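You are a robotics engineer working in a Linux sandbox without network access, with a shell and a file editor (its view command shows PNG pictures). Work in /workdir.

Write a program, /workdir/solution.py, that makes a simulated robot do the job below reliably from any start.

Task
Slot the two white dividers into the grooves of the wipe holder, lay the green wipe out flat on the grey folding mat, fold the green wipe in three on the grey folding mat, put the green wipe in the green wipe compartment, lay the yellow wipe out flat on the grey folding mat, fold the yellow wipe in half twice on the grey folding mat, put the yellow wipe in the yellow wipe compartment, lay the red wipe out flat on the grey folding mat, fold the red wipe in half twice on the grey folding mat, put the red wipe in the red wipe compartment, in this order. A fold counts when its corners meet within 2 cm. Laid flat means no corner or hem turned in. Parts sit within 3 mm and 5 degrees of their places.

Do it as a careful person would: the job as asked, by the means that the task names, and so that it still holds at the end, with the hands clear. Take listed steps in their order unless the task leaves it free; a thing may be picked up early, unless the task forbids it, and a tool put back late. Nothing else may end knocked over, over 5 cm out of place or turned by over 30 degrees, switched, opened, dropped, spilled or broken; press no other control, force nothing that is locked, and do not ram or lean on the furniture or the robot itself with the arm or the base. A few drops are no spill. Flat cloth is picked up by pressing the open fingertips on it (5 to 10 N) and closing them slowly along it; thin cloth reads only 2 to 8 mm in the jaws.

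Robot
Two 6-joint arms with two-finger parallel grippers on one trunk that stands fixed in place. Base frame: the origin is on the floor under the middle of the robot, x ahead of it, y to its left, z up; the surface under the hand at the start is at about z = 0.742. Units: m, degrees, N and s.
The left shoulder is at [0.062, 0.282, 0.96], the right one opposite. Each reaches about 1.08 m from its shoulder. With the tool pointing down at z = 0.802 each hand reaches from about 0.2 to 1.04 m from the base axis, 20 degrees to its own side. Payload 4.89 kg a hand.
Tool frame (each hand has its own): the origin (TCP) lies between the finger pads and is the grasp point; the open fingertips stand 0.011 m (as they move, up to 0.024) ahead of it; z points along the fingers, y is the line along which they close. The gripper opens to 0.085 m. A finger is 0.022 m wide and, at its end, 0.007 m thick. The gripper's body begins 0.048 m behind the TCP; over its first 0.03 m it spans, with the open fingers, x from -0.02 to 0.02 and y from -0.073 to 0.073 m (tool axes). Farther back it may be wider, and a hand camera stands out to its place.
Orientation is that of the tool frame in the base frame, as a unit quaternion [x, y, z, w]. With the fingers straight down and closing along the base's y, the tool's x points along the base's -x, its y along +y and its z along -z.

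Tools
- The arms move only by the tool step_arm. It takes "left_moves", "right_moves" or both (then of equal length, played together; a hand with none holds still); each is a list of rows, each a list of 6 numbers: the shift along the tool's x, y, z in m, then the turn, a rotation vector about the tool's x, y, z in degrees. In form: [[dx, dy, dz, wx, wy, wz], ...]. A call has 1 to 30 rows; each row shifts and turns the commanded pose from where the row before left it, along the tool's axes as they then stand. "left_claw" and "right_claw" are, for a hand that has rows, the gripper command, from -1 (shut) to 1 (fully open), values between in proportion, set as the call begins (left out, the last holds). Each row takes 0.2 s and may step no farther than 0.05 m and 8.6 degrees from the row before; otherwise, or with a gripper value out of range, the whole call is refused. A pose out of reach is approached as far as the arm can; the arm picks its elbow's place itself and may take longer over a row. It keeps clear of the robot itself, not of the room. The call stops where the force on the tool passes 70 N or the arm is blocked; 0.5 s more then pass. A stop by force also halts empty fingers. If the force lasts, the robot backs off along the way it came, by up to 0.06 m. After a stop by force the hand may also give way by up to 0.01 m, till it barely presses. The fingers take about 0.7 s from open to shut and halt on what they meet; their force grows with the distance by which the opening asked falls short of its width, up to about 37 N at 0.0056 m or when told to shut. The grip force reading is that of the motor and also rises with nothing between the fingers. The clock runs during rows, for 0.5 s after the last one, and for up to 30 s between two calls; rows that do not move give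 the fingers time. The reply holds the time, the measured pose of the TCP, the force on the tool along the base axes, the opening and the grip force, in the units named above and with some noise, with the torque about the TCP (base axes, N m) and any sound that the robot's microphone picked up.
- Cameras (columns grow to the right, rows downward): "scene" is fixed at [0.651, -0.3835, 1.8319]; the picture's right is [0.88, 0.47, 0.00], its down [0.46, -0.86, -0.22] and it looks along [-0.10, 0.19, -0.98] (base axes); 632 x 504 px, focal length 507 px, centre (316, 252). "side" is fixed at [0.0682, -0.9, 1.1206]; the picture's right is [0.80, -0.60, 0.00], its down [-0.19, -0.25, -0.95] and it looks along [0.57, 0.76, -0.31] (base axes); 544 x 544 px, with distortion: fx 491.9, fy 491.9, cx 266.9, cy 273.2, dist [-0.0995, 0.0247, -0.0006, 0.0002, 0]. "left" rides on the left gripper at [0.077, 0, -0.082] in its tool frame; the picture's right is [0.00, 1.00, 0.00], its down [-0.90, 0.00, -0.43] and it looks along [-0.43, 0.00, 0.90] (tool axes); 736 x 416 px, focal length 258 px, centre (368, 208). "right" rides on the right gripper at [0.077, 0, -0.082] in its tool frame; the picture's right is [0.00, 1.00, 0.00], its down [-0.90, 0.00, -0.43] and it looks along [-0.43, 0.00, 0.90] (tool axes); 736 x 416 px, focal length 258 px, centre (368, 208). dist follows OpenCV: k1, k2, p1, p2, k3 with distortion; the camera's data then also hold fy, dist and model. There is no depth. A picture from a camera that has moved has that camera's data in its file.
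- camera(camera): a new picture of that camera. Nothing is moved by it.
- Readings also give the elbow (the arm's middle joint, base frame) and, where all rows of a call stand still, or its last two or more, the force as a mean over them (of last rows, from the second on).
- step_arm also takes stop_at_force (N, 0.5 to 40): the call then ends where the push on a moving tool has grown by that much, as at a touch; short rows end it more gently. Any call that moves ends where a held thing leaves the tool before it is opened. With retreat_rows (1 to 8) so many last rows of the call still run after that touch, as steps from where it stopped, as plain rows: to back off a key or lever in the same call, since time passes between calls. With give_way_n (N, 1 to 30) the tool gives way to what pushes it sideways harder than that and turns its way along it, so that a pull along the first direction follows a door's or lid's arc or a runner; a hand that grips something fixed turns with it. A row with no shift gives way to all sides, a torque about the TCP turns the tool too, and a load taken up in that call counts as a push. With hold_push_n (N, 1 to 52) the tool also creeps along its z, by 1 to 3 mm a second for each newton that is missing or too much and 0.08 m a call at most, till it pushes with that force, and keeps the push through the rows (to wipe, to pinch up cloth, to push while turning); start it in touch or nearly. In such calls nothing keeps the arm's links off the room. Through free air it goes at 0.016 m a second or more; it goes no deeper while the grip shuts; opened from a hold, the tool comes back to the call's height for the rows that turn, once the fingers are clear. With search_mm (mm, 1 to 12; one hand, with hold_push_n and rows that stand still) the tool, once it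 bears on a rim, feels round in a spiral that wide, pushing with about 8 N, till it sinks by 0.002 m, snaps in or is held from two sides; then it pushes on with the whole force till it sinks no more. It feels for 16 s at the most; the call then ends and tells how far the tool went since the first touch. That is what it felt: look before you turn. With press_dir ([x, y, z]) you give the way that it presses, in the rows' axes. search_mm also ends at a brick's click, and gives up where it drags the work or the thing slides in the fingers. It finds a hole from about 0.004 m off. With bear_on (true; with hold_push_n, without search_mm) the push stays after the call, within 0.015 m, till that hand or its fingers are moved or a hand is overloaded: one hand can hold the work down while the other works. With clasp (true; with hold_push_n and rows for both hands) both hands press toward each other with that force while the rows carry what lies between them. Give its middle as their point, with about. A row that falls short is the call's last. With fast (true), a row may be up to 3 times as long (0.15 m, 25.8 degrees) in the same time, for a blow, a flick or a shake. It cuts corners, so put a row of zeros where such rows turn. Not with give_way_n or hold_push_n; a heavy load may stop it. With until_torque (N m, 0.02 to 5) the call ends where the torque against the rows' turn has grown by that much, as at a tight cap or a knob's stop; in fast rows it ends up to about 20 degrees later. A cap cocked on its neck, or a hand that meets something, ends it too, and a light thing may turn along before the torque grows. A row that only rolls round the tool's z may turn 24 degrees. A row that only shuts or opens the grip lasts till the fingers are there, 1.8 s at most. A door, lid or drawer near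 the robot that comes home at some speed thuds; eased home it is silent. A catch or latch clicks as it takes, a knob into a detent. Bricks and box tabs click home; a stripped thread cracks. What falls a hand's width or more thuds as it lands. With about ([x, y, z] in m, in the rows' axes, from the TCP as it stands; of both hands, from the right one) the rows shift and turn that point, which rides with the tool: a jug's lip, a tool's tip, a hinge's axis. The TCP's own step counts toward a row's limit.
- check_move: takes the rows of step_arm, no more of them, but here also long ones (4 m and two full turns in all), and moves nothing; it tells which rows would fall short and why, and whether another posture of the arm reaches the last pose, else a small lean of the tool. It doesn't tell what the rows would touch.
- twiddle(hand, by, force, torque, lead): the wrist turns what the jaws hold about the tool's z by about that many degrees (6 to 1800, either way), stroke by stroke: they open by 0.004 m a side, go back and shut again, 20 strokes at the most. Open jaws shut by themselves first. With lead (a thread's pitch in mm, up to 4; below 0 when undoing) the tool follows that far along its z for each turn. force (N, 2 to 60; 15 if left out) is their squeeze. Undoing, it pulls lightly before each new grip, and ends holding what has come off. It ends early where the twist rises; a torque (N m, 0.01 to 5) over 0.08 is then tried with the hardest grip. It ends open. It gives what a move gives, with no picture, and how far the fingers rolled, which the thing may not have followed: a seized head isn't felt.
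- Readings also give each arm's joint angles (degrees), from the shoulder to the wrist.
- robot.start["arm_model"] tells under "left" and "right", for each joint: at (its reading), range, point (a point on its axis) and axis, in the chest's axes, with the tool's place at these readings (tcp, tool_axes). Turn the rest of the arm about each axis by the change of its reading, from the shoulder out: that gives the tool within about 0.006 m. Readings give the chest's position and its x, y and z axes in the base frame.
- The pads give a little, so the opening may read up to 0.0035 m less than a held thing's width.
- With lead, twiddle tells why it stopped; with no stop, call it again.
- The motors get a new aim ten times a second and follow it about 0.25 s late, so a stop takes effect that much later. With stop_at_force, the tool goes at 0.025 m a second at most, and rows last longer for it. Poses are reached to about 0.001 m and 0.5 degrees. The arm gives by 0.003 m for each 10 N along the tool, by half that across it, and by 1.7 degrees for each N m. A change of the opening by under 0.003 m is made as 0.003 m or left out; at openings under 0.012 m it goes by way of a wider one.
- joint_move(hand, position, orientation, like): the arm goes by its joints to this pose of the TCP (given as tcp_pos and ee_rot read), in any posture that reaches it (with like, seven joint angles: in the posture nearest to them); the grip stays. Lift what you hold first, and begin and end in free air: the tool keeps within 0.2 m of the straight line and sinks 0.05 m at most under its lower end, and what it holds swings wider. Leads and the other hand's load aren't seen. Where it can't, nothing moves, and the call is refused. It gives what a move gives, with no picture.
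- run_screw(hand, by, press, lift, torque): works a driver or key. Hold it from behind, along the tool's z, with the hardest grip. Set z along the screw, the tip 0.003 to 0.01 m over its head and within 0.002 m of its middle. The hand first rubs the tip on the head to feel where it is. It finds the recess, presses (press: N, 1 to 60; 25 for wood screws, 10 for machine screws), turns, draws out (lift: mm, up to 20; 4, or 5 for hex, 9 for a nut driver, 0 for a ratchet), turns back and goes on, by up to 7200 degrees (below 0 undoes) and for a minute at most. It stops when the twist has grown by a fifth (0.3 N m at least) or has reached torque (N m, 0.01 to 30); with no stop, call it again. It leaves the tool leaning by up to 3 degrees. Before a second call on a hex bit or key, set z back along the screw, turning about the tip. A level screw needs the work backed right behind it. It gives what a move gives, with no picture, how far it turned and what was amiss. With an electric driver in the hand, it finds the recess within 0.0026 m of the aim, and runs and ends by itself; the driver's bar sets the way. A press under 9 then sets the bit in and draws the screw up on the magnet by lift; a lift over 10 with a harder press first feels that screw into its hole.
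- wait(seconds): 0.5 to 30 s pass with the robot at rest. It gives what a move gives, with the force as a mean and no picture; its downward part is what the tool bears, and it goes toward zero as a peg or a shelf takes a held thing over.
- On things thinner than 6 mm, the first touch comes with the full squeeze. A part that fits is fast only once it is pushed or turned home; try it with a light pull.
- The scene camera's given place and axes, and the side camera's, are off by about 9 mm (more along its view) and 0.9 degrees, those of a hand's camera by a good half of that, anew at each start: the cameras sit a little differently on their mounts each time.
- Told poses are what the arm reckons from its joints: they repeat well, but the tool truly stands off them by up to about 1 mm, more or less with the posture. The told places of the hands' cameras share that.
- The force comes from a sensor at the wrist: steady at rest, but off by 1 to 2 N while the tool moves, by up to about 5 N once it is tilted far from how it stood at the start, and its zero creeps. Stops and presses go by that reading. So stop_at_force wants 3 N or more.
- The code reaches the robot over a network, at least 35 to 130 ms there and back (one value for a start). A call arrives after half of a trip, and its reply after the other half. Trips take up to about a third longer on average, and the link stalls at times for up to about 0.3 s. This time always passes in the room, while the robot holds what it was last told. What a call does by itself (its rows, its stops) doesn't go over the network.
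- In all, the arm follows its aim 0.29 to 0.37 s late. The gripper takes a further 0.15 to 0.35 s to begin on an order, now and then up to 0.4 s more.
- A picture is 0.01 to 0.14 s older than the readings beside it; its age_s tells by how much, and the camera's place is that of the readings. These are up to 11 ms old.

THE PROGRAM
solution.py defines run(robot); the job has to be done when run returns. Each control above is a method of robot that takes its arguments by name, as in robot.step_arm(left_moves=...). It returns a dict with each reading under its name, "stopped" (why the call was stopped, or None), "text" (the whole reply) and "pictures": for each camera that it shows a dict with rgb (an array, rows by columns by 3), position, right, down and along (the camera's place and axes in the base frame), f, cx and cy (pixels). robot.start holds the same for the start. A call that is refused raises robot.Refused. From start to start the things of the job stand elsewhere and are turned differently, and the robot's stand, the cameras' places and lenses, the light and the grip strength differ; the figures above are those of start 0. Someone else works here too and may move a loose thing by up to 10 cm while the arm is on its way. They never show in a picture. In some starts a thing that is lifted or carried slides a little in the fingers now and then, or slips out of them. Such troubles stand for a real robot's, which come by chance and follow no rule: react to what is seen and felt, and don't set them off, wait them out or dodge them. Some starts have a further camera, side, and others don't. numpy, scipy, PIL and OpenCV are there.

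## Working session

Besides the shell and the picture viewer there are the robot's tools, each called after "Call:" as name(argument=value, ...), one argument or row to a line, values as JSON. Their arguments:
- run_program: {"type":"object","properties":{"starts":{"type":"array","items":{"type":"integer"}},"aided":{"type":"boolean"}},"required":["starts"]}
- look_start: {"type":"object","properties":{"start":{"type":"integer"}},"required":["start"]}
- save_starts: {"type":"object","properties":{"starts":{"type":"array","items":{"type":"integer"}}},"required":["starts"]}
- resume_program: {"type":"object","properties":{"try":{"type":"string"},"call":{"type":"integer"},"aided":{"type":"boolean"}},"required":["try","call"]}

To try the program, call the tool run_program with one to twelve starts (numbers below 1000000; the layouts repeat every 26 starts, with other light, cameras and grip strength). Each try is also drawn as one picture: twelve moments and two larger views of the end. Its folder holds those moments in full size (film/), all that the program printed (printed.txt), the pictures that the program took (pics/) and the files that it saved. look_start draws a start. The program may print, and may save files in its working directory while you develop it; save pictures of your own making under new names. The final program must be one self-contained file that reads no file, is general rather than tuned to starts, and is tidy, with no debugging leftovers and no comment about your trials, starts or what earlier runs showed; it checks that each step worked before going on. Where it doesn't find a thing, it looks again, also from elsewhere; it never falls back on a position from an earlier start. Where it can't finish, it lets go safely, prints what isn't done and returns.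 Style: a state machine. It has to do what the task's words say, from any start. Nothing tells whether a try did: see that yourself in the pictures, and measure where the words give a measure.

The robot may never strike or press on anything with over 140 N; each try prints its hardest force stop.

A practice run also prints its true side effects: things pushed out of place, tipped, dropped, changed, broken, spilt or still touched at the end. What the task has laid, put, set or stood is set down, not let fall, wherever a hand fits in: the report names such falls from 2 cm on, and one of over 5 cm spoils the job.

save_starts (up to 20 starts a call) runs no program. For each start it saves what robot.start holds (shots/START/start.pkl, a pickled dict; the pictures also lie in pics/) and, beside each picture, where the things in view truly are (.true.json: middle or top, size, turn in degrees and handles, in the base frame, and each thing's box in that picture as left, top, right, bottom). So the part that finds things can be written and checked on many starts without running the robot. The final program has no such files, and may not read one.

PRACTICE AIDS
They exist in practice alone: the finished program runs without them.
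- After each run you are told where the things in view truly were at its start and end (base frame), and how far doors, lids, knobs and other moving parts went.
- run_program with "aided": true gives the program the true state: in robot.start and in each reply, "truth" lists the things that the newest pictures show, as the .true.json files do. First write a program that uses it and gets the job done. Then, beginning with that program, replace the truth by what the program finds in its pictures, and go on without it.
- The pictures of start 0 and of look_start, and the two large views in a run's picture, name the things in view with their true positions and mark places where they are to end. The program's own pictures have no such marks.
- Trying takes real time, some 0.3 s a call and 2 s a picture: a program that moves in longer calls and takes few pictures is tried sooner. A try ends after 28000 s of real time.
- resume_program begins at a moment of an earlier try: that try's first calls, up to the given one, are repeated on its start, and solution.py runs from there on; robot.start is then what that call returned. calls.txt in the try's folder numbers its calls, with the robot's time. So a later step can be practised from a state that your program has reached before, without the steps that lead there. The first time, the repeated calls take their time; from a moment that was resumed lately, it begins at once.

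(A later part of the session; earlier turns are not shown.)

```bash
cd /workdir && cat src/h_cloth.py src/j_fold.py
```

```text
# ---------------------------------------------------------------- handling cloth

PLY = 0.001                 # thickness of one layer
BITE = 0.034                # how much cloth a pinch gathers
PINCH_OPENING = 0.039
PINCH_PUSH = 7.0
HELD = 0.0005               # the jaws read more than this with cloth between them
RELEASE_LEAN = 45.0         # a flap let go from fingers that lean so far falls forward and unrolls


def tip_shortfall(opening):
    """How far the fingertips stand back from their shut position at this opening."""
    return 0.0567 - np.sqrt(0.057 ** 2 - (opening / 2 - 0.006) ** 2)


def spreading_lean(apart):
    """Hands that work close together lean away from each other."""
    return float(np.interp(apart, (0.10, 0.23), (30.0, 0.0)))


@dataclass(frozen=True)
class Grip:
    """A pinch across an edge of a wipe. The inner finger stays where it is set down on the cloth;
    the outer one runs along the ground and gathers all layers against it."""
    edge: np.ndarray
    inward: np.ndarray
    yaw: float
    layers: int = 1
    lean: float = 0.0       # about the closing line, the fingers pointing along the yaw
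    ground: float = MAT_Z

    def pose(self, opening):
        """The hand tilts more as it shuts, so that the outer finger stays down."""
        gap = max(opening, 0.006)
        slope = max((self.layers + 1) * PLY / (PINCH_OPENING + FINGER), P['drop'] * self.layers * PLY / (gap + FINGER))
        height = self.ground + slope * (gap / 2 + FINGER) + 0.011 * abs(np.sin(np.radians(self.lean)))
        lean = np.degrees(np.arcsin(slope)) * self.inward + self.lean * toward(self.yaw)
        pose = Pose.with_tip(at(self.edge + (BITE - gap / 2) * self.inward, height), self.yaw, lean)
        return pose.shifted(tip_shortfall(opening) * pose.axes[:, 2])


class Cloth:
    """What the hands do with a wipe."""

    def __init__(self, cell):
        self.cell, self.arms = cell, cell.arms

    def fitted(self, hand, grip):
        """The grip, leaned as far as the arm's reach asks for; None if it is out of reach."""
        out = np.sign((grip.edge - self.arms.shoulder[hand][:2]) @ toward(grip.yaw))
        for extra in range(0, 31, 3):
            leaned = replace(grip, lean=grip.lean + out * extra)
            pose = leaned.pose(PINCH_OPENING)
            if min(self.arms.spare_reach(hand, p) for p in (pose, pose.raised(0.045))) > 0.01:
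                return leaned
            if out * grip.lean < 0:
                break
        return None

    def holds(self, hands):
        return all(self.arms.opening(h) > HELD for h in hands)

    def pinch(self, grips, colour, shape):
        """Takes hold of the wipe, after a last look whether it still lies as `shape` has it."""
        arms = self.arms
        grips = {h: self.fitted(h, grip) or grip for h, grip in grips.items()}
        poses = {h: grip.pose(PINCH_OPENING) for h, grip in grips.items()}
        goals = {h: self.cell.parked(h) for h in HANDS} | {h: pose.raised(0.045) for h, pose in poses.items()}
        self.cell.travel(goals, opening=PINCH_OPENING)
        if has_moved(self.cell.look(next(iter(grips))), colour, shape):
            raise StepFailed("the wipe has been moved")
        if arms.move({h: pose.raised(0.003) for h, pose in poses.items()}, step=0.022):
            raise StepFailed("a hand met something above the wipe")
        arms.grip(grips, None, rest=2, hold_push_n=PINCH_PUSH)
        thick = max(grip.layers for grip in grips.values()) > 2
        for opening in (0.031, 0.023, 0.016, 0.012, 0.0) if thick else (0.026, 0.013, 0.0):
            lift = {h: arms.aim[h].pos[2] - poses[h].pos[2] for h in grips}
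            poses = {h: grip.pose(opening) for h, grip in grips.items()}
            arms.move({h: poses[h].raised(lift[h]) for h in grips}, opening=opening, rest=int(thick), hold_push_n=PINCH_PUSH)
        if max(arms.opening(h) for h in grips) > 0.003:
            arms.grip(grips, 0.0)
        log('PINCH', [(h[0], g.layers, round(g.lean), arms.opening(h)) for h, g in grips.items()])  #DBG
        if not self.holds(grips):
            raise StepFailed("the pinch did not catch the wipe")

    def carry(self, paths, **options):
        """Leads the holding hands through their poses."""
        arms = self.arms
        stopped = arms.move({h: [arms.within_reach(h, p) for p in path] for h, path in paths.items()}, **options)
        if not self.holds(paths):
            raise StepFailed("the wipe slipped from the fingers")
        if stopped and "stop_at_force" not in options:
            raise StepFailed("a hand met something on its way")

    def smooth_off(self, ways, layers):
        """Lets go, and strokes the gathered edge flat with the hind finger."""
        arms, opening = self.arms, 0.05
        arms.grip(ways, opening)
        paths = {}
        for h, way in ways.items():
            here = arms.aim[h]
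            level = here.raised(MAT_Z + (layers + 3.5) * PLY - tip_shortfall(opening) - here.tip[2])
            reach = opening / 2 + BITE + 0.006
            paths[h] = [level, level.shifted(at(reach * way, 0.0)), level.shifted(at(reach * way, 0.05))]
        arms.move({h: [arms.within_reach(h, p, level=True) for p in path] for h, path in paths.items()}, step=0.014)

    def draw_out(self, hand):
        """Hangs the wipe from one hand and lays it out aslant across the mat."""
        mat, here = self.cell.mat, self.arms.aim[hand]
        start, end = mat.place((-0.15, -0.10)), mat.place((0.11, 0.15))
        way = unit(end - start)
        yaw = heading(way) - 90
        self.carry({hand: [Pose.with_tip(at(here.tip, MAT_Z + 0.32), here.yaw),
                           Pose.with_tip(at(start, MAT_Z + 0.39), yaw)]}, ease=4)
        self.carry({hand: [Pose.with_tip(at(start, MAT_Z + 0.33), yaw),
                           Pose.with_tip(at(end, MAT_Z + 0.010), yaw)]}, step=0.04, ease=4)
        self.smooth_off({hand: way}, 4)

    def spread(self):
        """Hangs the wipe taut between both hands and draws it over the table's edge onto the mat."""
        mat, arms = self.cell.mat, self.arms

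        def poses(width, lean, *places):
            middle = 0.012 + max(0.0, width / 2 - 0.13)
            yaws = {h: mat.turn - 90 * SIDE[h] for h in HANDS}
            return {h: [Pose.with_tip(at(mat.place((x, middle + SIDE[h] * width / 2)), MAT_Z + z), yaws[h],
                                      lean * toward(yaws[h])) for x, z in places] for h in HANDS}

        width = dist(arms.aim["left"].tip, arms.aim["right"].tip)
        lean = spreading_lean(width)
        paths = poses(width, lean, (-0.12, 0.30), (-0.215, 0.30))
        self.carry({h: [arms.aim[h].raised(0.10)] + paths[h] for h in HANDS}, ease=3)
        self.carry(poses(0.37, lean, (-0.215, 0.30)), step=0.01, stop_at_force=3)
        width = dist(arms.aim["left"].tip, arms.aim["right"].tip) - 0.006
        log('width', round(width, 3))  #DBG
        self.carry(poses(width, spreading_lean(width), (-0.215, 0.20), (-0.08, 0.12), (0.105, 0.006)), step=0.035, ease=4)
        self.smooth_off({h: toward(mat.turn) for h in HANDS}, 1)

    def stroke(self, hand, start, end):
        """Strokes just above the cloth with the shut fingers, which lays down what stands up."""
        yaw = wrap(heading(end - start) + 90, 180)
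        first, last = (Pose.with_tip(at(p, MAT_Z + 3.5 * PLY), yaw) for p in (start, end))
        path = [self.arms.within_reach(hand, p) for p in (first.raised(0.04), first, last, last.raised(0.04))]
        self.cell.travel({hand: path[0], OTHER[hand]: self.cell.parked(OTHER[hand])}, opening=0.0)
        self.arms.move({hand: path[1:]}, step=0.016)

    def flap_path(self, grip, target, lean):
        """The arc on which a pinched edge is turned over till it would lie flat on the target."""
        way = unit(target - grip.edge)
        start, end = grip.edge + BITE * grip.inward, target - BITE * way
        rise, low = 0.375 * dist(start, end), MAT_Z + (2 * grip.layers + 7) * PLY
        return [Pose.with_tip(at((start + end) / 2 - np.cos(a) * (end - start) / 2, low + rise * np.sin(a)), grip.yaw,
                              grip.lean * toward(grip.yaw) - lean * min(1.0, a / 2.4) * way)
                for a in np.linspace(0.0, np.pi, 9)[1:]]

    def release_lean(self, grips, targets):
        """The largest lean at the end of a flap's arc that the arms reach."""
        for lean in np.arange(RELEASE_LEAN, 0.0, -3.0):
            if all(self.arms.spare_reach(h, self.flap_path(grip, targets[h], lean)[-1]) > 0.04 for h, grip in grips.items()):
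                return lean
        return 0.0

    def turn_over(self, grips, targets):
        """Folds the pinched edge over onto the targets, and lets go there."""
        arms, lean, opening = self.arms, self.release_lean(grips, targets), 0.021
        log('lean', lean)  #DBG
        self.carry({h: self.flap_path(grip, targets[h], lean) for h, grip in grips.items()}, step=0.025)
        arms.move({h: arms.aim[h].raised(opening / 2 * np.sin(np.radians(lean))) for h in grips}, opening=opening, rest=1)
        ways = {h: unit(targets[h] - grip.edge) for h, grip in grips.items()}
        arms.move({h: [arms.aim[h].shifted(at(ahead * ways[h], up)) for ahead, up in ((0.025, 0.012), (0.035, 0.06))]
                   for h in grips}, step=0.015)

    def lay_in(self, grips, targets, length):
        """Carries a folded wipe of this length over the holder's rim and draws it flat onto the floor,
        till the pinched edge would lie on the targets. Lets go there."""
        arms, hanging = self.arms, length - BITE
        lifts, arcs, ways = {}, {}, {}
        for h, grip in grips.items():
            ways[h], here = -grip.inward, arms.aim[h].tip[:2]
            foot = targets[h] - length * ways[h]
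            lifts[h] = [Pose.with_tip(at(place, z), grip.yaw) for place, z in
                        ((here + 0.03 * ways[h], MAT_Z + 0.08), (here + 0.06 * ways[h], RIM_Z + hanging + 0.035),
                         (foot, RIM_Z + hanging + 0.035))]
            arcs[h] = [Pose.with_tip(at(foot + hanging * np.sin(a) * ways[h], FLOOR_Z + 0.007 + hanging * np.cos(a)), grip.yaw)
                       for a in np.linspace(0.0, np.pi / 2, 6)]
        self.carry(lifts, step=0.03, ease=3)
        self.carry(arcs, step=0.02)
        arms.move({h: arms.aim[h].shifted(at(0.010 * ways[h], 0.0)) for h in grips}, opening=0.034, rest=1)
        arms.move({h: arms.within_reach(h, arms.aim[h].raised(0.08)) for h in grips}, step=0.02)

    def let_go(self):
        """Frees the hands after a mishap. A wipe that hangs from a hand is laid on the mat first."""
        arms = self.arms
        holding = [h for h in HANDS if HELD < arms.opening(h) < 0.02 and arms.aim[h].tip[2] > MAT_Z + 0.03]
        for hand in HANDS:
            if hand not in holding[:1] and arms.opening(hand) < 0.03:
                arms.grip([hand], PINCH_OPENING)
        if holding:
            hand, other = holding[0], OTHER[holding[0]]
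            arms.move({other: arms.within_reach(other, arms.aim[other].shifted((0.0, 0.06 * SIDE[other], 0.06)))})
            self.cell.travel({other: self.cell.parked(other)})
            self.draw_out(hand)


# ---------------------------------------------------------------- folding and putting away

# A wipe's size along the mat's x and y, as shares of its side: flat, folded once and folded twice.
IN_THREE = ((1.0, 1.0), (2 / 3, 1.0), (1 / 3, 1.0))
IN_HALF_TWICE = ((1.0, 1.0), (1 / 2, 1.0), (1 / 2, 1 / 2))
FOLDS = {"green": IN_THREE, "yellow": IN_HALF_TWICE, "red": IN_HALF_TWICE}


class Folder:
    """Folds a wipe that lies flat on the mat and puts it in its compartment."""

    def __init__(self, cell, cloth, colour):
        self.cell, self.cloth, self.colour = cell, cloth, colour
        self.side = WIPE_SIDE
        self.hems_far = True        # whether the first fold has laid the hems on the far side

    def has_size(self, sheet, folds, frame):
        """Whether the outline is that of the wipe after so many true folds."""
        excess = sheet.size_in(frame) - self.side * np.array(FOLDS[self.colour][folds])[:, None]
        log('SIZE', folds, (1000 * excess).round().tolist(), 'miss', (1000 * sheet.missing).round(), 'dent', (1000 * sheet.dents).round())  #DBG
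        return -0.02 < excess.min() and excess.max() < 0.025 and sheet.missing.max() < 0.025 and sheet.dents.max() < 0.015

    def edge_grips(self, left, right, inward, layers, inset):
        """Grips for both hands on the edge between two corners."""
        along = unit(right - left)
        inward = perp(along) * np.sign(perp(along) @ inward)
        lean = spreading_lean(dist(left, right) - 2 * inset)
        grips = {"left": Grip(left + inset * along, inward, wrap(heading(along)), layers, lean),
                 "right": Grip(right - inset * along, inward, wrap(heading(-along)), layers, lean)}
        return {h: self.cloth.fitted(h, grip) or grip for h, grip in grips.items()}

    def plan_across(self, sheet, from_near, share, beyond):
        """Grips and targets that bring the near or the far hem over this share of the wipe."""
        near_right, far_right, far_left, near_left = sheet.in_frame(self.cell.mat)
        hem, opposite = np.array([near_left, near_right]), np.array([far_left, far_right])
        if not from_near:
            hem, opposite = opposite, hem
        way = unit((opposite - hem).sum(axis=0))
        left, right = hem + share * (opposite - hem) + beyond * way
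        grips = self.edge_grips(*hem, way, 1, P['inset'])
        half = dist(grips["left"].edge, grips["right"].edge) / 2 * unit(left - right)
        return grips, {h: (left + right) / 2 + SIDE[h] * half for h in HANDS}

    def plan_sideways(self, sheet):
        """The left hand's grip and target that bring the right end of a halved wipe onto the left end."""
        near_right, far_right, far_left, near_left = sheet.in_frame(self.cell.mat)
        right, left = unit(far_right - near_right), unit(far_left - near_left)
        if self.hems_far:
            edge, target = far_right - P['second'] * right, far_left - (P['second'] + P['aside']) * left
        else:
            edge, target = near_right + P['second'] * right, near_left + (P['second'] + P['aside']) * left
        grip = Grip(edge, perp(right), heading(right), 2)
        return {"left": self.cloth.fitted("left", grip) or grip}, {"left": target + P['beyond2'] * perp(left)}

    def fold(self, sheet, folds):
        """Makes the fold that comes after so many folds."""
        if folds == 0:
            self.side = sheet.sides.mean()
        if FOLDS[self.colour] is IN_THREE:
            plan = self.plan_across(sheet, False, 2 / 3, P['beyond1'] - 0.004) if folds == 0 else self.plan_across(sheet, True, 1.0, P['beyond1'] - 0.002)
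        elif folds == 0:
            plans = [self.plan_across(sheet, from_near, 1.0, P['beyond1']) for from_near in (True, False)]
            self.hems_far = self.cloth.release_lean(*plans[0]) >= self.cloth.release_lean(*plans[1]) - 3
            plan = plans[0 if self.hems_far else 1]
        else:
            plan = self.plan_sideways(sheet)
        self.cloth.pinch(plan[0], self.colour, sheet.shape)
        dbg_fold(self.cell, self.colour, 'pinched')  #DBG
        self.require_layers(plan[0])
        self.cloth.turn_over(*plan)

    def require_layers(self, grips):
        for hand, grip in grips.items():
            if self.cell.arms.opening(hand) < (grip.layers - 1) * 1.8 * PLY:
                raise StepFailed("the pinch did not catch all layers")

    def stow(self, sheet):
        """Takes the wipe by a folded edge, which holds all layers together, and lays it in its compartment."""
        near_right, far_right, far_left, near_left = sheet.in_frame(self.cell.mat)
        if FOLDS[self.colour] is IN_THREE:
            grips = self.edge_grips(far_left, far_right, near_left - far_left, 3, 0.028)
            length = sheet.size_in(self.cell.mat)[0].mean()
        else:
            along = unit(far_right - near_right)
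            edge = (near_right + far_right) / 2 + (P['spine'] if self.hems_far else -P['spine']) * along
            grips = {"right": Grip(edge, perp(along), heading(along), 4)}
            length = sheet.size_in(self.cell.mat)[1].mean()
        lying = Frame(sheet.middle, heading(far_right + far_left - near_right - near_left))
        stowed = self.compartment()
        self.cloth.pinch(grips, self.colour, sheet.shape)
        dbg_fold(self.cell, self.colour, 'pinched')  #DBG
        self.require_layers(grips)
        turn = wrap(stowed.turn - lying.turn)
        self.cloth.lay_in({h: replace(g, inward=toward(heading(g.inward) + turn), yaw=g.yaw + turn) for h, g in grips.items()},
                          {h: stowed.place(lying.local(g.edge)) for h, g in grips.items()}, length)

    def compartment(self):
        return Frame(self.cell.holder.place(LABELS[self.colour]), self.cell.holder.turn)

    def is_stowed(self):
        """Whether the wipe lies folded within the walls of its compartment."""
        place = self.compartment()
        view = self.cell.look_at("right", place.origin, 0.30)
        dbg_fold(self.cell, self.colour, 'STOWED')  #DBG
        shape, whole = wipe_shape(view, self.colour, self.cell.holder, place.origin, 0.25, FLOOR_Z + 0.005)
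        if not whole:
            return False
        beyond = (np.abs(place.local(shape.points)) - COMPARTMENT_HALF[self.colour]).max()
        log('BEYOND', round(1000 * beyond), (1000 * place.local(shape.middle)).round())  #DBG
        return self.has_size(Sheet(shape), 2, place) and beyond < 0.008
```

```bash
cd /workdir && cat src/c_camera.py src/d_survey.py src/e_cell.py
```

```text
# ---------------------------------------------------------------- cameras

MAT_Z = 0.741
CELL = 0.001                # metres per pixel of a top view
FINGER_SHADE = np.array([(0, 416), (0, 400), (175, 325), (250, 247), (292, 247), (292, 300), (262, 380),
                         (474, 380), (444, 300), (444, 247), (492, 247), (565, 325), (736, 400), (736, 416)])


class View:
    """A picture with its camera. `error` holds the camera's shift and turn on its mount,
    in its own axes, and the share by which its focal length is off."""

    def __init__(self, name, picture, error):
        self.name, self.picture, self.rgb = name, picture, np.asarray(picture["rgb"])
        told = np.column_stack([picture[k] for k in ("right", "down", "along")])
        self.axes = told @ Rotation.from_rotvec(error[3:6]).as_matrix()
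        self.position = np.asarray(picture["position"]) + told @ error[:3]
        self.centre = np.array([picture["cx"], picture["cy"]]) - 0.5
        self.focal = picture["f"] * (1 + error[6])

    def with_error(self, error):
        return View(self.name, self.picture, error)

    def project(self, points):
        local = (np.asarray(points) - self.position) @ self.axes
        return self.centre + self.focal * local[..., :2] / np.maximum(local[..., 2:], 1e-3)

    def rays(self, pixels):
        flat = (np.asarray(pixels, float) - self.centre) / self.focal
        return np.concatenate([flat, np.ones_like(flat[..., :1])], axis=-1) @ self.axes.T

    def on_plane(self, pixels, z):
        rays = self.rays(pixels)
        return self.position + rays * (np.asarray(z)[..., None] - self.position[2]) / rays[..., 2:]

    def clear(self):
        """1 where the picture shows the room, 0 where the hand's own fingers are."""
        mask = np.ones(self.rgb.shape[:2], np.float32)
        if self.name in HANDS:
            cv2.fillPoly(mask, [FINGER_SHADE.astype(np.int32)], 0.0)
            if self.picture.get("opening", FULL_OPENING) < 0.08:
                mask[228:, 250:492] = 0.0
        return mask

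    def sample(self, image, points):
        pixels = self.project(points).astype(np.float32)
        return cv2.remap(np.asarray(image, np.float32), pixels[..., 0], pixels[..., 1], cv2.INTER_LINEAR)


@dataclass(frozen=True)
class Frame:
    """A place and a turn (degrees) on the table."""
    origin: np.ndarray
    turn: float = 0.0

    def direction(self, local):
        local = np.asarray(local, float)
        return local[..., :1] * toward(self.turn) + local[..., 1:2] * toward(self.turn + 90)

    def place(self, local):
        return self.origin + self.direction(local)

    def local(self, points):
        shift = np.asarray(points)[..., :2] - self.origin
        return np.stack([shift @ toward(self.turn), shift @ toward(self.turn + 90)], axis=-1)


class TopView:
    """A picture redrawn as seen from straight above; columns run along x and rows along y."""

    def __init__(self, view, middle, half, z=MAT_Z, cell=CELL):
        self.view, self.cell = view, cell
        self.corner = np.asarray(middle, float)[:2] - half
        steps = np.arange(int(2 * half / cell)) * cell
        x, y = np.meshgrid(self.corner[0] + steps, self.corner[1] + steps)
        self.grid = np.dstack([x, y, np.full_like(x, z)])
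        self.rgb = view.sample(view.rgb, self.grid)
        self.seen = view.sample(view.clear(), self.grid) > 0.99

    def to_table(self, pixels):
        return self.corner + np.asarray(pixels, float) * self.cell

    def to_pixels(self, points):
        return (np.asarray(points)[..., :2] - self.corner) / self.cell

    def covered_by(self, frame, half_size):
        return np.all(np.abs(frame.local(self.grid)) <= half_size, axis=-1)


def lifted(points, z):
    points = np.asarray(points, float)
    return np.concatenate([points, np.full_like(points[..., :1], z)], axis=-1)


def rectangle(middle, half_size):
    return np.asarray(middle) + np.array([(-1, -1), (1, -1), (1, 1), (-1, 1)]) * np.asarray(half_size)


def find_edges(view, image, points, outward, z, reach, contrast):
    """Looks along `outward` from each point for a rise of the image; gives the pixels and which were found."""
    steps = np.linspace(-reach, reach, 2 * int(reach / 0.0004) + 1)
    lines = lifted(points[:, None] + outward[:, None] * steps[:, None], z)
    profile = view.sample(image, lines)
    slope = ndimage.gaussian_filter1d(profile, 2.5, axis=1, order=1, mode="nearest")
    best = np.clip(slope.argmax(axis=1), 1, len(steps) - 2)
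    rows = np.arange(len(points))
    before, peak, after = (slope[rows, best + k] for k in (-1, 0, 1))
    offset = steps[best] + (steps[1] - steps[0]) * 0.5 * (after - before) / np.maximum(2 * peak - before - after, 1e-6)
    rise = profile[rows, np.minimum(best + 6, len(steps) - 1)] - profile[rows, np.maximum(best - 6, 0)]
    found = (view.sample(view.clear(), lines).min(axis=1) > 0.99) & (rise > contrast) & (np.abs(offset) < reach)
    return view.project(lifted(points + outward * offset[:, None], z)), found


# ---------------------------------------------------------------- the holder and the mat

# The holder's frame has its origin where the line of the grooves crosses the middle wall.
FLOOR_Z = 0.7445
RIM_Z = 0.780
LABELS = {"red": (-0.091, -0.086), "yellow": (-0.091, 0.086), "green": (0.071, 0.0)}
LABEL_HALF = (0.030, 0.055)
COMPARTMENT_HALF = {"red": (0.084, 0.084), "yellow": (0.084, 0.084), "green": (0.064, 0.170)}
HOLDER_MIDDLE = (-0.020, 0.0)
HOLDER_HALF = (0.159, 0.174)
MAT_HALF = (0.170, 0.185)
MAT_TINT = (0.975, 0.995, 1.03)
HUES = {"red": (-25.0, 17.0), "yellow": (38.0, 70.0), "green": (80.0, 175.0), "wood": (19.0, 38.0)}
CAMERA_DOUBT = {"scene": [0.007] * 3 + [0.012] * 3 + [0.01], "hand": [0.003] * 3 + [0.006] * 3 + [0.008]}


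def hue_and_saturation(rgb):
    hsv = cv2.cvtColor(np.asarray(rgb, np.float32), cv2.COLOR_RGB2HSV)
    return wrap(hsv[..., 0]), hsv[..., 1]


def colour_mask(rgb, colour, least_saturation=0.24):
    hue, saturation = hue_and_saturation(rgb)
    low, high = HUES[colour]
    return (hue > low) & (hue < high) & (saturation > least_saturation) & (rgb.max(axis=-1) > 12)


def disc(radius):
    return cv2.getStructuringElement(cv2.MORPH_ELLIPSE, (2 * int(radius) + 1,) * 2)


def opened(mask, radius):
    return cv2.morphologyEx(mask.astype(np.uint8), cv2.MORPH_OPEN, disc(radius)) > 0


def closed(mask, radius):
    return cv2.morphologyEx(mask.astype(np.uint8), cv2.MORPH_CLOSE, disc(radius)) > 0


def grown(mask, radius):
    return cv2.dilate(mask.astype(np.uint8), disc(radius)) > 0


def outlines(mask):
    found, _ = cv2.findContours(mask.astype(np.uint8), cv2.RETR_EXTERNAL, cv2.CHAIN_APPROX_NONE)
    return sorted((c[:, 0].astype(np.float32) for c in found), key=cv2.contourArea, reverse=True)


def filled(outline, shape):
    return cv2.fillPoly(np.zeros(shape, np.uint8), [np.round(outline).astype(np.int32)], 1) > 0


def whole_table(view, z=MAT_Z, cell=0.002):
    return TopView(view, (0.7, 0.0), 0.8, z, cell)


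def find_holder(view):
    """The holder, from at least two of its coloured labels on their white sheets; or None."""
    top = whole_table(view, FLOOR_Z)
    _, saturation = hue_and_saturation(top.rgb)
    pale = (saturation < 0.25) & (top.rgb.min(axis=2) > 1.15 * np.median(top.rgb.mean(axis=2)[top.seen]))
    seen = {}
    for colour in LABELS:
        for outline in outlines(closed(opened(colour_mask(top.rgb, colour, 0.3), 1), 2))[:8]:
            middle, size, _ = cv2.minAreaRect(outline)
            label = filled(outline, pale.shape)
            fits = np.allclose(sorted(size), 2 * np.array(LABEL_HALF) / top.cell, rtol=0.2)
            if fits and pale[grown(label, 4) & ~grown(label, 2)].mean() > 0.5:
                seen[colour] = top.to_table(middle)
    if len(seen) < 2:
        return None
    model, found = np.array([LABELS[c] for c in seen]), np.array(list(seen.values()))
    a, b = model - model.mean(axis=0), found - found.mean(axis=0)
    turn = np.degrees(np.arctan2(cross(a.T, b.T).sum(), (a * b).sum()))
    holder = Frame(found.mean(axis=0) - Frame(np.zeros(2), turn).direction(model.mean(axis=0)), turn)
    return holder if np.abs(holder.place(model) - found).max() < 0.012 else None


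def find_mat(view):
    """The mat, as a dark grey rectangle with wood round it; or None."""
    top = whole_table(view, cell=0.005)
    _, saturation = hue_and_saturation(top.rgb)
    wood = colour_mask(top.rgb, "wood", 0.3) & top.seen
    if not wood.any():
        return None
    grey = (saturation < 0.25) & (top.rgb.max(axis=2) < 0.85 * np.median(top.rgb.max(axis=2)[wood])) & top.seen
    offsets = np.dstack(np.meshgrid(*[np.arange(-56, 57) * top.cell] * 2))
    best, mat = 1.25, None
    for turn in np.arange(-90.0, 90.0, 3.0):
        beyond = (np.abs(Frame(np.zeros(2), turn).local(offsets)) - MAT_HALF).max(axis=-1)
        inside, ring = (beyond < 0) & (beyond > -0.04), (beyond > 0) & (beyond < 0.012)
        score = (cv2.filter2D(grey.astype(np.float32), -1, inside / inside.sum())
                 + cv2.filter2D(wood.astype(np.float32), -1, ring / ring.sum()))
        _, peak, _, place = cv2.minMaxLoc(score)
        if peak > best:
            best, mat = peak, Frame(top.to_table(place), turn)
    return mat


class Marks:
    """Points along the edges of rectangles that lie at one height in a thing's own frame."""

    def __init__(self, middles, half_size, z, spacing, shade, contrast):
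        points, outward = [], []
        for middle in middles:
            corners = rectangle(middle, half_size)
            for a, b in zip(corners, np.roll(corners, -1, axis=0)):
                shares = np.linspace(0.08, 0.92, max(3, int(dist(a, b) / spacing)))
                points += [a + t * (b - a) for t in shares]
                outward += [-perp(unit(b - a))] * len(shares)
        self.points, self.outward = np.array(points), np.array(outward)
        self.z, self.shade, self.contrast = z, shade, contrast

    def misfit(self, view, frame, pixels, found):
        local = frame.local(view.on_plane(pixels[found], self.z))
        return ((local - self.points[found]) * self.outward[found]).sum(axis=1)

    def trace(self, view, frame, reaches=(0.014, 0.007, 0.004)):
        """Draws the frame onto the edges in the picture: the frame, the edge pixels, which were found."""
        image = self.shade(view.rgb.astype(np.float32))
        for reach in reaches:
            pixels, found = find_edges(view, image, frame.place(self.points), frame.direction(self.outward),
                                       self.z, reach, self.contrast)
            start = np.array([*frame.origin, frame.turn])

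            def residuals(x):
                stay = (x - start) / [0.02, 0.02, 5.0]
                return np.r_[self.misfit(view, Frame(x[:2], x[2]), pixels, found) / (reach / 5), stay]

            x = least_squares(residuals, start, loss="cauchy", x_scale=[1e-3, 1e-3, 0.3]).x
            frame = Frame(x[:2], x[2])
        return frame, pixels, found


HOLDER_MARKS = Marks(LABELS.values(), LABEL_HALF, FLOOR_Z, 0.008, lambda rgb: rgb.min(axis=2), 25)
MAT_MARKS = Marks([(0.0, 0.0)], MAT_HALF, MAT_Z, 0.015, lambda rgb: rgb[..., 0] - rgb[..., 2], 15)


def adjust(sightings, holder, mat):
    """Fits the holder, the mat and the cameras' errors to all edges seen.
    A sighting is (view, marks, pixels, found). Also gives the typical misfit."""
    cameras = sorted({view.name for view, *_ in sightings})
    doubt = np.concatenate([CAMERA_DOUBT["hand" if c in HANDS else "scene"] for c in cameras])

    def unpack(x):
        errors = {c: x[6 + 7 * k:13 + 7 * k] for k, c in enumerate(cameras)}
        return {HOLDER_MARKS: Frame(x[:2], x[2]), MAT_MARKS: Frame(x[3:5], x[5])}, errors

    def misfits(x):
        frames, errors = unpack(x)
        return np.concatenate([marks.misfit(view.with_error(errors[view.name]), frames[marks], pixels, found)
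                               for view, marks, pixels, found in sightings])

    x = np.r_[holder.origin, holder.turn, mat.origin, mat.turn, np.zeros(len(doubt))]
    scale = np.r_[[1e-3, 1e-3, 0.3] * 2, doubt]
    for noise in (0.004, 0.0007):
        x = least_squares(lambda x: np.r_[misfits(x) / noise, x[6:] / doubt], x, loss="soft_l1", x_scale=scale).x
    frames, errors = unpack(x)
    return frames[HOLDER_MARKS], frames[MAT_MARKS], errors, float(np.median(np.abs(misfits(x))))


# ---------------------------------------------------------------- the work cell

TRAVEL_Z = 0.90             # a TCP at this height clears everything on the table


class Cell:
    """The arms and the cameras, with what is known of the holder and the mat."""

    def __init__(self, robot):
        self.robot = robot
        self.arms = Arms(robot)
        self.errors = {name: np.zeros(7) for name in ("scene", *HANDS)}
        self.gains = {name: np.ones(3) for name in self.errors}
        self.holder = self.mat = None

    def look(self, camera):
        reply = self.robot.camera(camera=camera)
        picture = dict(reply["pictures"][camera])
        picture["rgb"] = np.asarray(picture["rgb"], np.float32) * self.gains[camera].astype(np.float32)
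        if camera in HANDS:
            picture["opening"] = self.arms.opening(camera)
        view = View(camera, picture, self.errors[camera])
        dbg_look(self, view, reply)  #DBG
        return view

    def travel(self, goals, opening=FULL_OPENING):
        """Takes empty hands to their goals, by way of a height that is clear."""
        arms = self.arms
        low = {h: arms.aim[h].raised(max(0.0, TRAVEL_Z - 0.04 - arms.aim[h].pos[2])) for h in goals}
        if any(dist(low[h].pos, arms.aim[h].pos) > 0.02 for h in goals):
            arms.move({h: arms.within_reach(h, low[h]) for h in goals}, step=0.1, fast=True)
        paths = {}
        for h, goal in goals.items():
            over = [p.at_height(max(p.pos[2], TRAVEL_Z)) for p in (arms.aim[h], goal)]
            paths[h] = [arms.within_reach(h, p) for p in over] + [goal]
        for _ in range(2):
            arms.move(paths, step=0.13, opening=opening, fast=True)
            if all(dist(arms.measured(h).pos, goals[h].pos) < 0.008 for h in goals):
                return
            paths = goals
        raise StepFailed("a hand did not get to its place")

    def parked(self, hand):
        """A pose beside the mat, out of the other hand's way."""
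        middle = self.mat.origin if self.mat else (0.55, 0.0)
        return Pose(np.array([0.48, middle[1] + SIDE[hand] * 0.42, 1.05]))

    def viewpoint(self, hand, target, height, yaw=0.0, z=MAT_Z):
        """The pose whose camera, `height` above the target, has it in the middle of its clear field."""
        shift = 0.077 - 0.19 * height
        pose = Pose(at(np.asarray(target)[:2] + shift * toward(yaw), z + height - 0.082), yaw)
        return self.arms.within_reach(hand, pose)

    def look_at(self, hand, target, height, yaw=0.0):
        """A picture from above the target, with the other hand out of the way."""
        self.travel({hand: self.viewpoint(hand, target, height, yaw), OTHER[hand]: self.parked(OTHER[hand])})
        return self.look(hand)

    def survey(self):
        """Finds the holder and the mat, and calibrates the cameras on their edges."""
        self.travel({h: self.parked(h) for h in HANDS})
        views = self._first_sight()
        holder, mat = self.holder, self.mat
        rounds = [(mat.origin, 0.45, 0.0, holder.place((-0.03, 0.0)), 0.36, 0.0),
                  (mat.place((0.0, -0.08)), 0.30, -80.0, holder.place((-0.01, -0.08)), 0.24, -90.0),
                  (mat.place((-0.04, 0.06)), 0.26, 60.0, holder.place((-0.01, -0.02)), 0.22, 90.0)]
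        for left_target, left_height, left_yaw, right_target, right_height, right_yaw in rounds:
            self.travel({"left": self.viewpoint("left", left_target, left_height, left_yaw),
                         "right": self.viewpoint("right", right_target, right_height, right_yaw)})
            views += [self.look(h) for h in HANDS]
        holder = find_holder(views[-5]) or holder
        mat = find_mat(views[-6]) or mat
        sightings = []
        for view in views:
            guesses = (self.holder, self.mat) if view.name == "scene" else (holder, mat)
            for marks, guess in zip((HOLDER_MARKS, MAT_MARKS), guesses):
                _, pixels, found = marks.trace(view, guess)
                if found.sum() >= 12:
                    sightings.append((view, marks, pixels, found))
        holder, mat, errors, misfit = adjust(sightings, holder, mat)
        log('survey', holder, mat, {k: (v * 1000).round(1).tolist() for k, v in errors.items()}, misfit, [(v.name[0], int(f.sum())) for v, _, _, f in sightings])  #DBG
        if misfit > 0.001 or not set(HANDS) <= set(errors):
            raise StepFailed("the pictures of the holder and the mat do not agree")
        self.holder, self.mat = holder, mat
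        self.errors.update(errors)
        for name in self.gains:
            self._balance([v.with_error(self.errors[name]) for v in views if v.name == name])

    def _first_sight(self):
        """A rough idea of the holder and the mat: from the scene camera, else from the hands'."""
        views = [self.look("scene")]
        self.holder, self.mat = find_holder(views[0]), find_mat(views[0])
        if self.holder and self.mat:
            return views
        for hand, y in (("right", -0.35), ("right", -0.1), ("left", 0.1), ("left", 0.35)):
            view = self.look_at(hand, (0.6, y), 0.5)
            self.holder, self.mat = self.holder or find_holder(view), self.mat or find_mat(view)
            if self.holder and self.mat:
                return []
        raise StepFailed("the holder or the mat was not found")

    def _balance(self, views):
        """Takes out a camera's colour cast, with the grey mat as the reference."""
        tops = [TopView(view, self.mat.origin, 0.15, cell=0.005) for view in views]
        grey = np.concatenate([top.rgb[top.seen] for top in tops] or [np.zeros((0, 3))])
        if len(grey) > 200:
            grey = np.median(grey, axis=0)
            self.gains[views[0].name] *= grey.mean() / grey * MAT_TINT
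```

```bash
cd /workdir && cat src/f_dividers.py src/g_shape.py
```

```text
# ---------------------------------------------------------------- dividers

DIVIDER_LENGTH, DIVIDER_THICKNESS, DIVIDER_HEIGHT = 0.164, 0.004, 0.056
RACKED_TOP = 0.808
SEATED_TOP = 0.800
GRIP_DEPTH = 0.028          # fingertips below the divider's top edge
SLOTS = (0.086, -0.086)     # their middles along the line of the grooves


def whiteness(rgb):
    """High on white, low on wood, on black and on coloured things."""
    return 2 * rgb.min(axis=-1) - rgb.max(axis=-1)


def find_dividers(view, holder):
    """Frames (x along the length) of the top edges of the dividers that stand outside the holder."""
    top = whole_table(view, RACKED_TOP, 0.0015)
    ground = view.on_plane(view.project(top.grid), MAT_Z)
    wood = colour_mask(top.rgb, "wood", 0.3) & top.seen
    if not wood.any():
        return []
    on_table = filled(cv2.convexHull(np.argwhere(opened(wood, 3))[:, ::-1])[:, 0], wood.shape)
    tray = Frame(holder.place(HOLDER_MIDDLE), holder.turn)
    rim = view.on_plane(view.project(top.grid), RIM_Z)
    hidden = [np.all(np.abs(tray.local(p)) < np.add(HOLDER_HALF, 0.003), axis=-1) for p in (ground, rim)]
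    level = 0.62 * np.median(top.rgb.max(axis=2)[wood])
    white = (whiteness(top.rgb) > level) & top.seen & on_table & ~hidden[0] & ~hidden[1]
    frames = []
    for outline in outlines(closed(white, 1)):
        corners = top.to_table(cv2.boxPoints(cv2.minAreaRect(outline)))
        along, across = sorted((corners[1] - corners[0], corners[2] - corners[1]), key=np.linalg.norm, reverse=True)
        if 0.85 < np.linalg.norm(along) / DIVIDER_LENGTH < 1.25 and np.linalg.norm(across) < 0.04:
            middle = corners.mean(axis=0)
            away = unit(across) * np.sign(across @ (middle - view.position[:2]))
            middle = middle + away * max(0.0, np.linalg.norm(across) - DIVIDER_THICKNESS) / 2
            frames.append(Frame(middle, wrap(heading(along) - 90, 180) + 90))
    return frames


def trace_divider(view, frame, z):
    """The top edge of a divider, exactly, from a picture taken straight above it; or None."""
    image = whiteness(view.rgb)
    along = np.linspace(-0.065, 0.065, 27)
    for reach in (0.008, 0.003):
        sides = []
        for sign in (-1, 1):
            points = frame.place(np.c_[along, np.full_like(along, sign * DIVIDER_THICKNESS / 2)])
            inward = np.tile(frame.direction((0.0, -sign)), (len(along), 1))
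            pixels, found = find_edges(view, image, points, inward, z, reach, 25)
            sides.append((frame.local(view.on_plane(pixels, z)), found))
        found = sides[0][1] & sides[1][1]
        if found.sum() < 12:
            return None
        slope, offset = np.polyfit(*((sides[0][0] + sides[1][0])[found] / 2).T, 1)
        frame = Frame(frame.place((0.0, offset)), frame.turn + np.degrees(slope))
    ends = np.array([(-1.0, 0.0), (1.0, 0.0)])
    pixels, found = find_edges(view, image, frame.place(ends * DIVIDER_LENGTH / 2), frame.direction(-ends), z, 0.014, 25)
    ends = view.on_plane(pixels, z)[:, :2]
    log('trace_divider', frame, found, dist(*ends))  #DBG
    if not found.all() or abs(dist(*ends) - DIVIDER_LENGTH) > 0.01:
        return None
    return Frame(ends.mean(axis=0), frame.turn)


class Dividers:
    """Takes dividers from their rack and slots them into the holder, with the right hand."""
    HAND = "right"
    OPENING = 0.026

    def __init__(self, cell):
        self.cell, self.arms = cell, cell.arms
        self.taken_from = None

    def slot(self, index):
        return Frame(self.cell.holder.place((0.0, SLOTS[index])), self.cell.holder.turn + 90)

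    def look_down_on(self, frame, z):
        """A picture from straight above the length of a divider."""
        pose = Pose(at(frame.place((0.008, 0.0)), z + 0.135), frame.turn)
        self.cell.travel({self.HAND: self.arms.within_reach(self.HAND, pose, level=True)})
        return self.cell.look(self.HAND)

    def locate(self):
        """The nearest divider that still stands in the rack."""
        cell, holder = self.cell, self.cell.holder
        for camera, target in (("right", (0.2, 0.0)), ("scene", None), ("right", (0.1, 0.25)), ("right", (0.0, -0.1))):
            pose = cell.parked("right") if target is None else cell.viewpoint("right", holder.place(target), 0.33, 90.0)
            cell.travel({"right": pose, "left": cell.parked("left")})
            frames = find_dividers(cell.look(camera), holder)
            log('dividers', frames)  #DBG
            for frame in sorted(frames, key=lambda f: dist(f.origin, holder.origin)):
                exact = trace_divider(self.look_down_on(frame, RACKED_TOP), frame, RACKED_TOP)
                if exact:
                    return exact
        raise StepFailed("no standing divider was found")

    def holding(self):
        return 0.001 < self.arms.opening(self.HAND) < 0.008

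    def carry(self, path, **options):
        stopped = self.arms.move({self.HAND: path}, **options)
        log('DIV', self.arms.opening(self.HAND), [(t['centre'], t['yaw'], t['tilt']) for t in self.arms.reading.get('truth') or [] if t['name'] == 'white divider'])  #DBG
        if not self.holding():
            raise StepFailed("the divider slipped from the fingers")
        return stopped

    def pick(self, frame):
        hand, arms = self.HAND, self.arms
        grasp = Pose.with_tip(at(frame.origin, RACKED_TOP - GRIP_DEPTH), frame.turn)
        self.cell.travel({hand: grasp.raised(0.045)}, opening=self.OPENING)
        if arms.move({hand: grasp}, stop_at_force=8):
            raise StepFailed("the fingers met something above the divider")
        arms.grip([hand], 0.0)
        self.taken_from = grasp
        self.carry(grasp.raised(0.052), step=0.015)

    def offset_in_hand(self):
        """How far the held divider's middle is from the fingers along its length, told by its visible end."""
        here, view = self.arms.measured(self.HAND), self.cell.look(self.HAND)
        frame, z = Frame(here.pos[:2], here.yaw), here.tip[2] + GRIP_DEPTH
        end, inward = frame.place([(-DIVIDER_LENGTH / 2, 0.0)]), frame.direction([(1.0, 0.0)])
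        pixels, found = find_edges(view, whiteness(view.rgb), end, inward, z, 0.014, 15)
        offset = frame.local(view.on_plane(pixels, z))[0, 0] + DIVIDER_LENGTH / 2
        log('OFFSET', round(1000 * offset, 1), found)  #DBG
        return offset if found[0] else 0.0

    def insert(self, index):
        hand, arms, slot = self.HAND, self.arms, self.slot(index)
        seated = Pose.with_tip(at(slot.origin, SEATED_TOP - GRIP_DEPTH), slot.turn)
        self.carry([seated.shifted(at(slot.direction((0.0, -0.03)), 0.062)), seated.raised(0.055)], step=0.03, ease=2)
        for aside in (0.0, 0.0015, -0.0015):
            aim = seated.shifted(at(slot.direction((-self.offset_in_hand(), aside)), 0.0))
            self.carry(aim.raised(0.050))
            self.carry(aim.raised(-0.004), stop_at_force=8)
            if arms.aim[hand].pos[2] < seated.pos[2] + 0.02:
                arms.grip([hand], None, rest=3, hold_push_n=15)
                arms.grip([hand], self.OPENING)
                arms.move({hand: aim.raised(0.06)})
                return
            self.carry(aim.raised(0.055))
        raise StepFailed("the divider does not enter its grooves")

    def is_seated(self, index):
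        """Looks whether a divider stands in the slot, then presses both its ends home and feels their height."""
        hand, arms, slot = self.HAND, self.arms, self.slot(index)
        found = trace_divider(self.look_down_on(slot, SEATED_TOP), slot, SEATED_TOP)
        log('seated', found and slot.local(found.origin), TRUTH.get('white divider'))  #DBG
        if not found or abs(slot.local(found.origin)[1]) > 0.003 or abs(wrap(found.turn - slot.turn)) > 2.5:
            return False
        heights = []
        for along in (-0.055, 0.055):
            top = Pose.with_tip(at(slot.place((along, FINGER / 2)), SEATED_TOP), slot.turn)
            arms.move({hand: top.raised(0.03)}, opening=0.0)
            arms.move({hand: top.raised(-0.004)}, stop_at_force=12)
            heights.append(arms.measured(hand).tip[2])
            arms.move({hand: top.raised(0.03)})
        log('HEIGHTS', np.round(heights, 4))  #DBG
        return max(heights) < SEATED_TOP + 0.003

    def let_go(self):
        """Frees the hand after a mishap. A divider that it still holds goes back where it was taken."""
        hand, arms = self.HAND, self.arms
        if self.holding():
            arms.move({hand: [arms.aim[hand].at_height(self.taken_from.pos[2] + 0.055), self.taken_from.raised(0.052)]}, step=0.03)
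            arms.move({hand: self.taken_from.raised(-0.002)}, stop_at_force=8)
        if arms.opening(hand) < self.OPENING:
            arms.grip([hand], self.OPENING)

# ---------------------------------------------------------------- the outline of a wipe

WIPE_SIDE = 0.275


@dataclass
class Corner:
    """A point of an outline where two straight stretches meet."""
    point: np.ndarray
    edges: tuple            # unit vectors along the two stretches, away from the point
    lengths: tuple          # how far each of them stays straight
    angle: float
    blunt: float            # how far the outline stays behind the point


def line_through(points):
    middle = points.mean(axis=0)
    along = np.linalg.svd(points - middle, full_matrices=False)[2][0]
    return middle, along * np.sign(along @ (points[-1] - points[0]))


def meeting(first, second):
    (p, u), (q, v) = first, second
    return p + u * cross(q - p, v) / cross(u, v)


class Shape:
    """The outline of a wipe on the table, anticlockwise, with a point every millimetre."""

    def __init__(self, outline):
        outline = ndimage.gaussian_filter1d(np.asarray(outline, float), 1.5, axis=0, mode="wrap")
        if cv2.contourArea(outline.astype(np.float32), oriented=True) < 0:
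            outline = outline[::-1]
        loop = np.vstack([outline, outline[:1]])
        run = np.r_[0.0, np.cumsum(np.linalg.norm(np.diff(loop, axis=0), axis=1))]
        steps = np.arange(0.0, run[-1], 0.001)
        self.points = np.c_[np.interp(steps, run, loop[:, 0]), np.interp(steps, run, loop[:, 1])]
        self._millimetres = (1000 * self.points).astype(np.float32)
        moments = cv2.moments(self._millimetres)
        self.area = moments["m00"] * 1e-6
        self.middle = np.array([moments["m10"], moments["m01"]]) / moments["m00"] / 1000

    def depth(self, point):
        """How far the point is inside the outline; below zero it is outside."""
        return cv2.pointPolygonTest(self._millimetres, tuple(1000.0 * np.asarray(point[:2])), True) / 1000

    def stretch(self, index, first, last):
        """The points from `first` to `last` millimetres on from a point; negative counts backward."""
        way = 1 if last >= first else -1
        return self.points[(index + np.arange(first, last + way, way)) % len(self.points)]

    def inward(self, index, span=12):
        ends = self.stretch(index, -span, span)
        return perp(unit(ends[-1] - ends[0]))

    def corners(self):
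        before = self.points - np.roll(self.points, 20, axis=0)
        after = np.roll(self.points, -20, axis=0) - self.points
        bend = np.degrees(np.arctan2(cross(before.T, after.T), (before * after).sum(axis=1)))
        peaks = np.flatnonzero((bend > 35) & (bend == ndimage.maximum_filter1d(bend, 41, mode="wrap")))
        corners = []
        for index in peaks:
            lines = [line_through(self.stretch(index, 10 * way, 50 * way)) for way in (1, -1)]
            angle = np.degrees(np.arccos(np.clip(lines[0][1] @ lines[1][1], -1, 1)))
            if 25 < angle < 140:
                point = meeting(*lines)
                reaches = [self._straight(index, way, point) for way in (1, -1)]
                corners.append(Corner(point, tuple(line[1] for line in lines), tuple(reaches), angle, -self.depth(point)))
        return corners

    def frame_corners(self):
        """The corners, anticlockwise, of the quadrilateral that the middle parts of four sides make."""
        corners = cv2.boxPoints(cv2.minAreaRect(self._millimetres)) / 1000.0
        if cross(corners[1] - corners[0], corners[2] - corners[1]) < 0:
            corners = corners[::-1]
        for band in (0.03, 0.012):
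            lines = []
            for a, b in zip(corners, np.roll(corners, -1, axis=0)):
                along, aside = (self.points - a) @ unit(b - a) / dist(a, b), cross(unit(b - a), (self.points - a).T)
                chosen = np.flatnonzero((np.abs(along - 0.5) < 0.36) & (np.abs(aside) < band))
                lines.append(line_through(self.points[chosen]) if len(chosen) > 20 else (a, unit(b - a)))
            corners = np.array([meeting(lines[k - 1], lines[k]) for k in range(4)])
        return corners

    def _straight(self, index, way, start):
        length = 0.0
        for last in range(30, 300, 5):
            points = self.stretch(index, 8 * way, last * way)
            sway = cross(unit(points[-1] - start), (points - start).T)
            if np.abs(sway).max() > 0.004 + 0.02 * last / 1000:
                break
            length = dist(points[-1], start)
        return length


def wipe_mask(top, colour):
    smooth = cv2.GaussianBlur(top.rgb, (0, 0), 0.001 / top.cell)
    return colour_mask(smooth, colour, {"green": 0.2, "yellow": 0.36, "red": 0.3}[colour]) & top.seen


def wipe_shape(view, colour, holder, near, half=0.36, z=MAT_Z):
    """The outline of a wipe, and whether all of it is in view; or (None, False)."""
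    top = TopView(view, near, half, z, cell=CELL if half < 0.4 else 2 * CELL)
    speck = 0.0021 / top.cell
    mask = opened(closed(opened(wipe_mask(top, colour), speck), 2 * speck), speck)
    label = top.covered_by(Frame(holder.place(LABELS[colour]), holder.turn), np.add(LABEL_HALF, 0.012))
    for outline in outlines(mask)[:3]:
        if (filled(outline, mask.shape) & ~label).sum() * top.cell ** 2 > 0.003:
            border = grown(~np.pad(top.seen, 1), 3)[1:-1, 1:-1]
            cut = border[outline[:, 1].astype(int), outline[:, 0].astype(int)].mean()
            return Shape(top.to_table(outline)), cut < 0.01
    return None, False


def has_moved(view, colour, shape):
    """Whether a close picture shows bare ground where the wipe was."""
    top = TopView(view, shape.middle, 0.25, cell=0.003)
    inside = ~grown(~filled(top.to_pixels(shape.points), top.seen.shape), 5) & ~grown(~top.seen, 6)
    inside &= np.linalg.norm(top.grid[..., :2] - view.position[:2], axis=-1) < 0.16
    bare = inside & ~wipe_mask(top, colour)
    log('moved?', int(inside.sum()), int(bare.sum()))  #DBG
    return bare.sum() > max(60, 0.15 * inside.sum())
```

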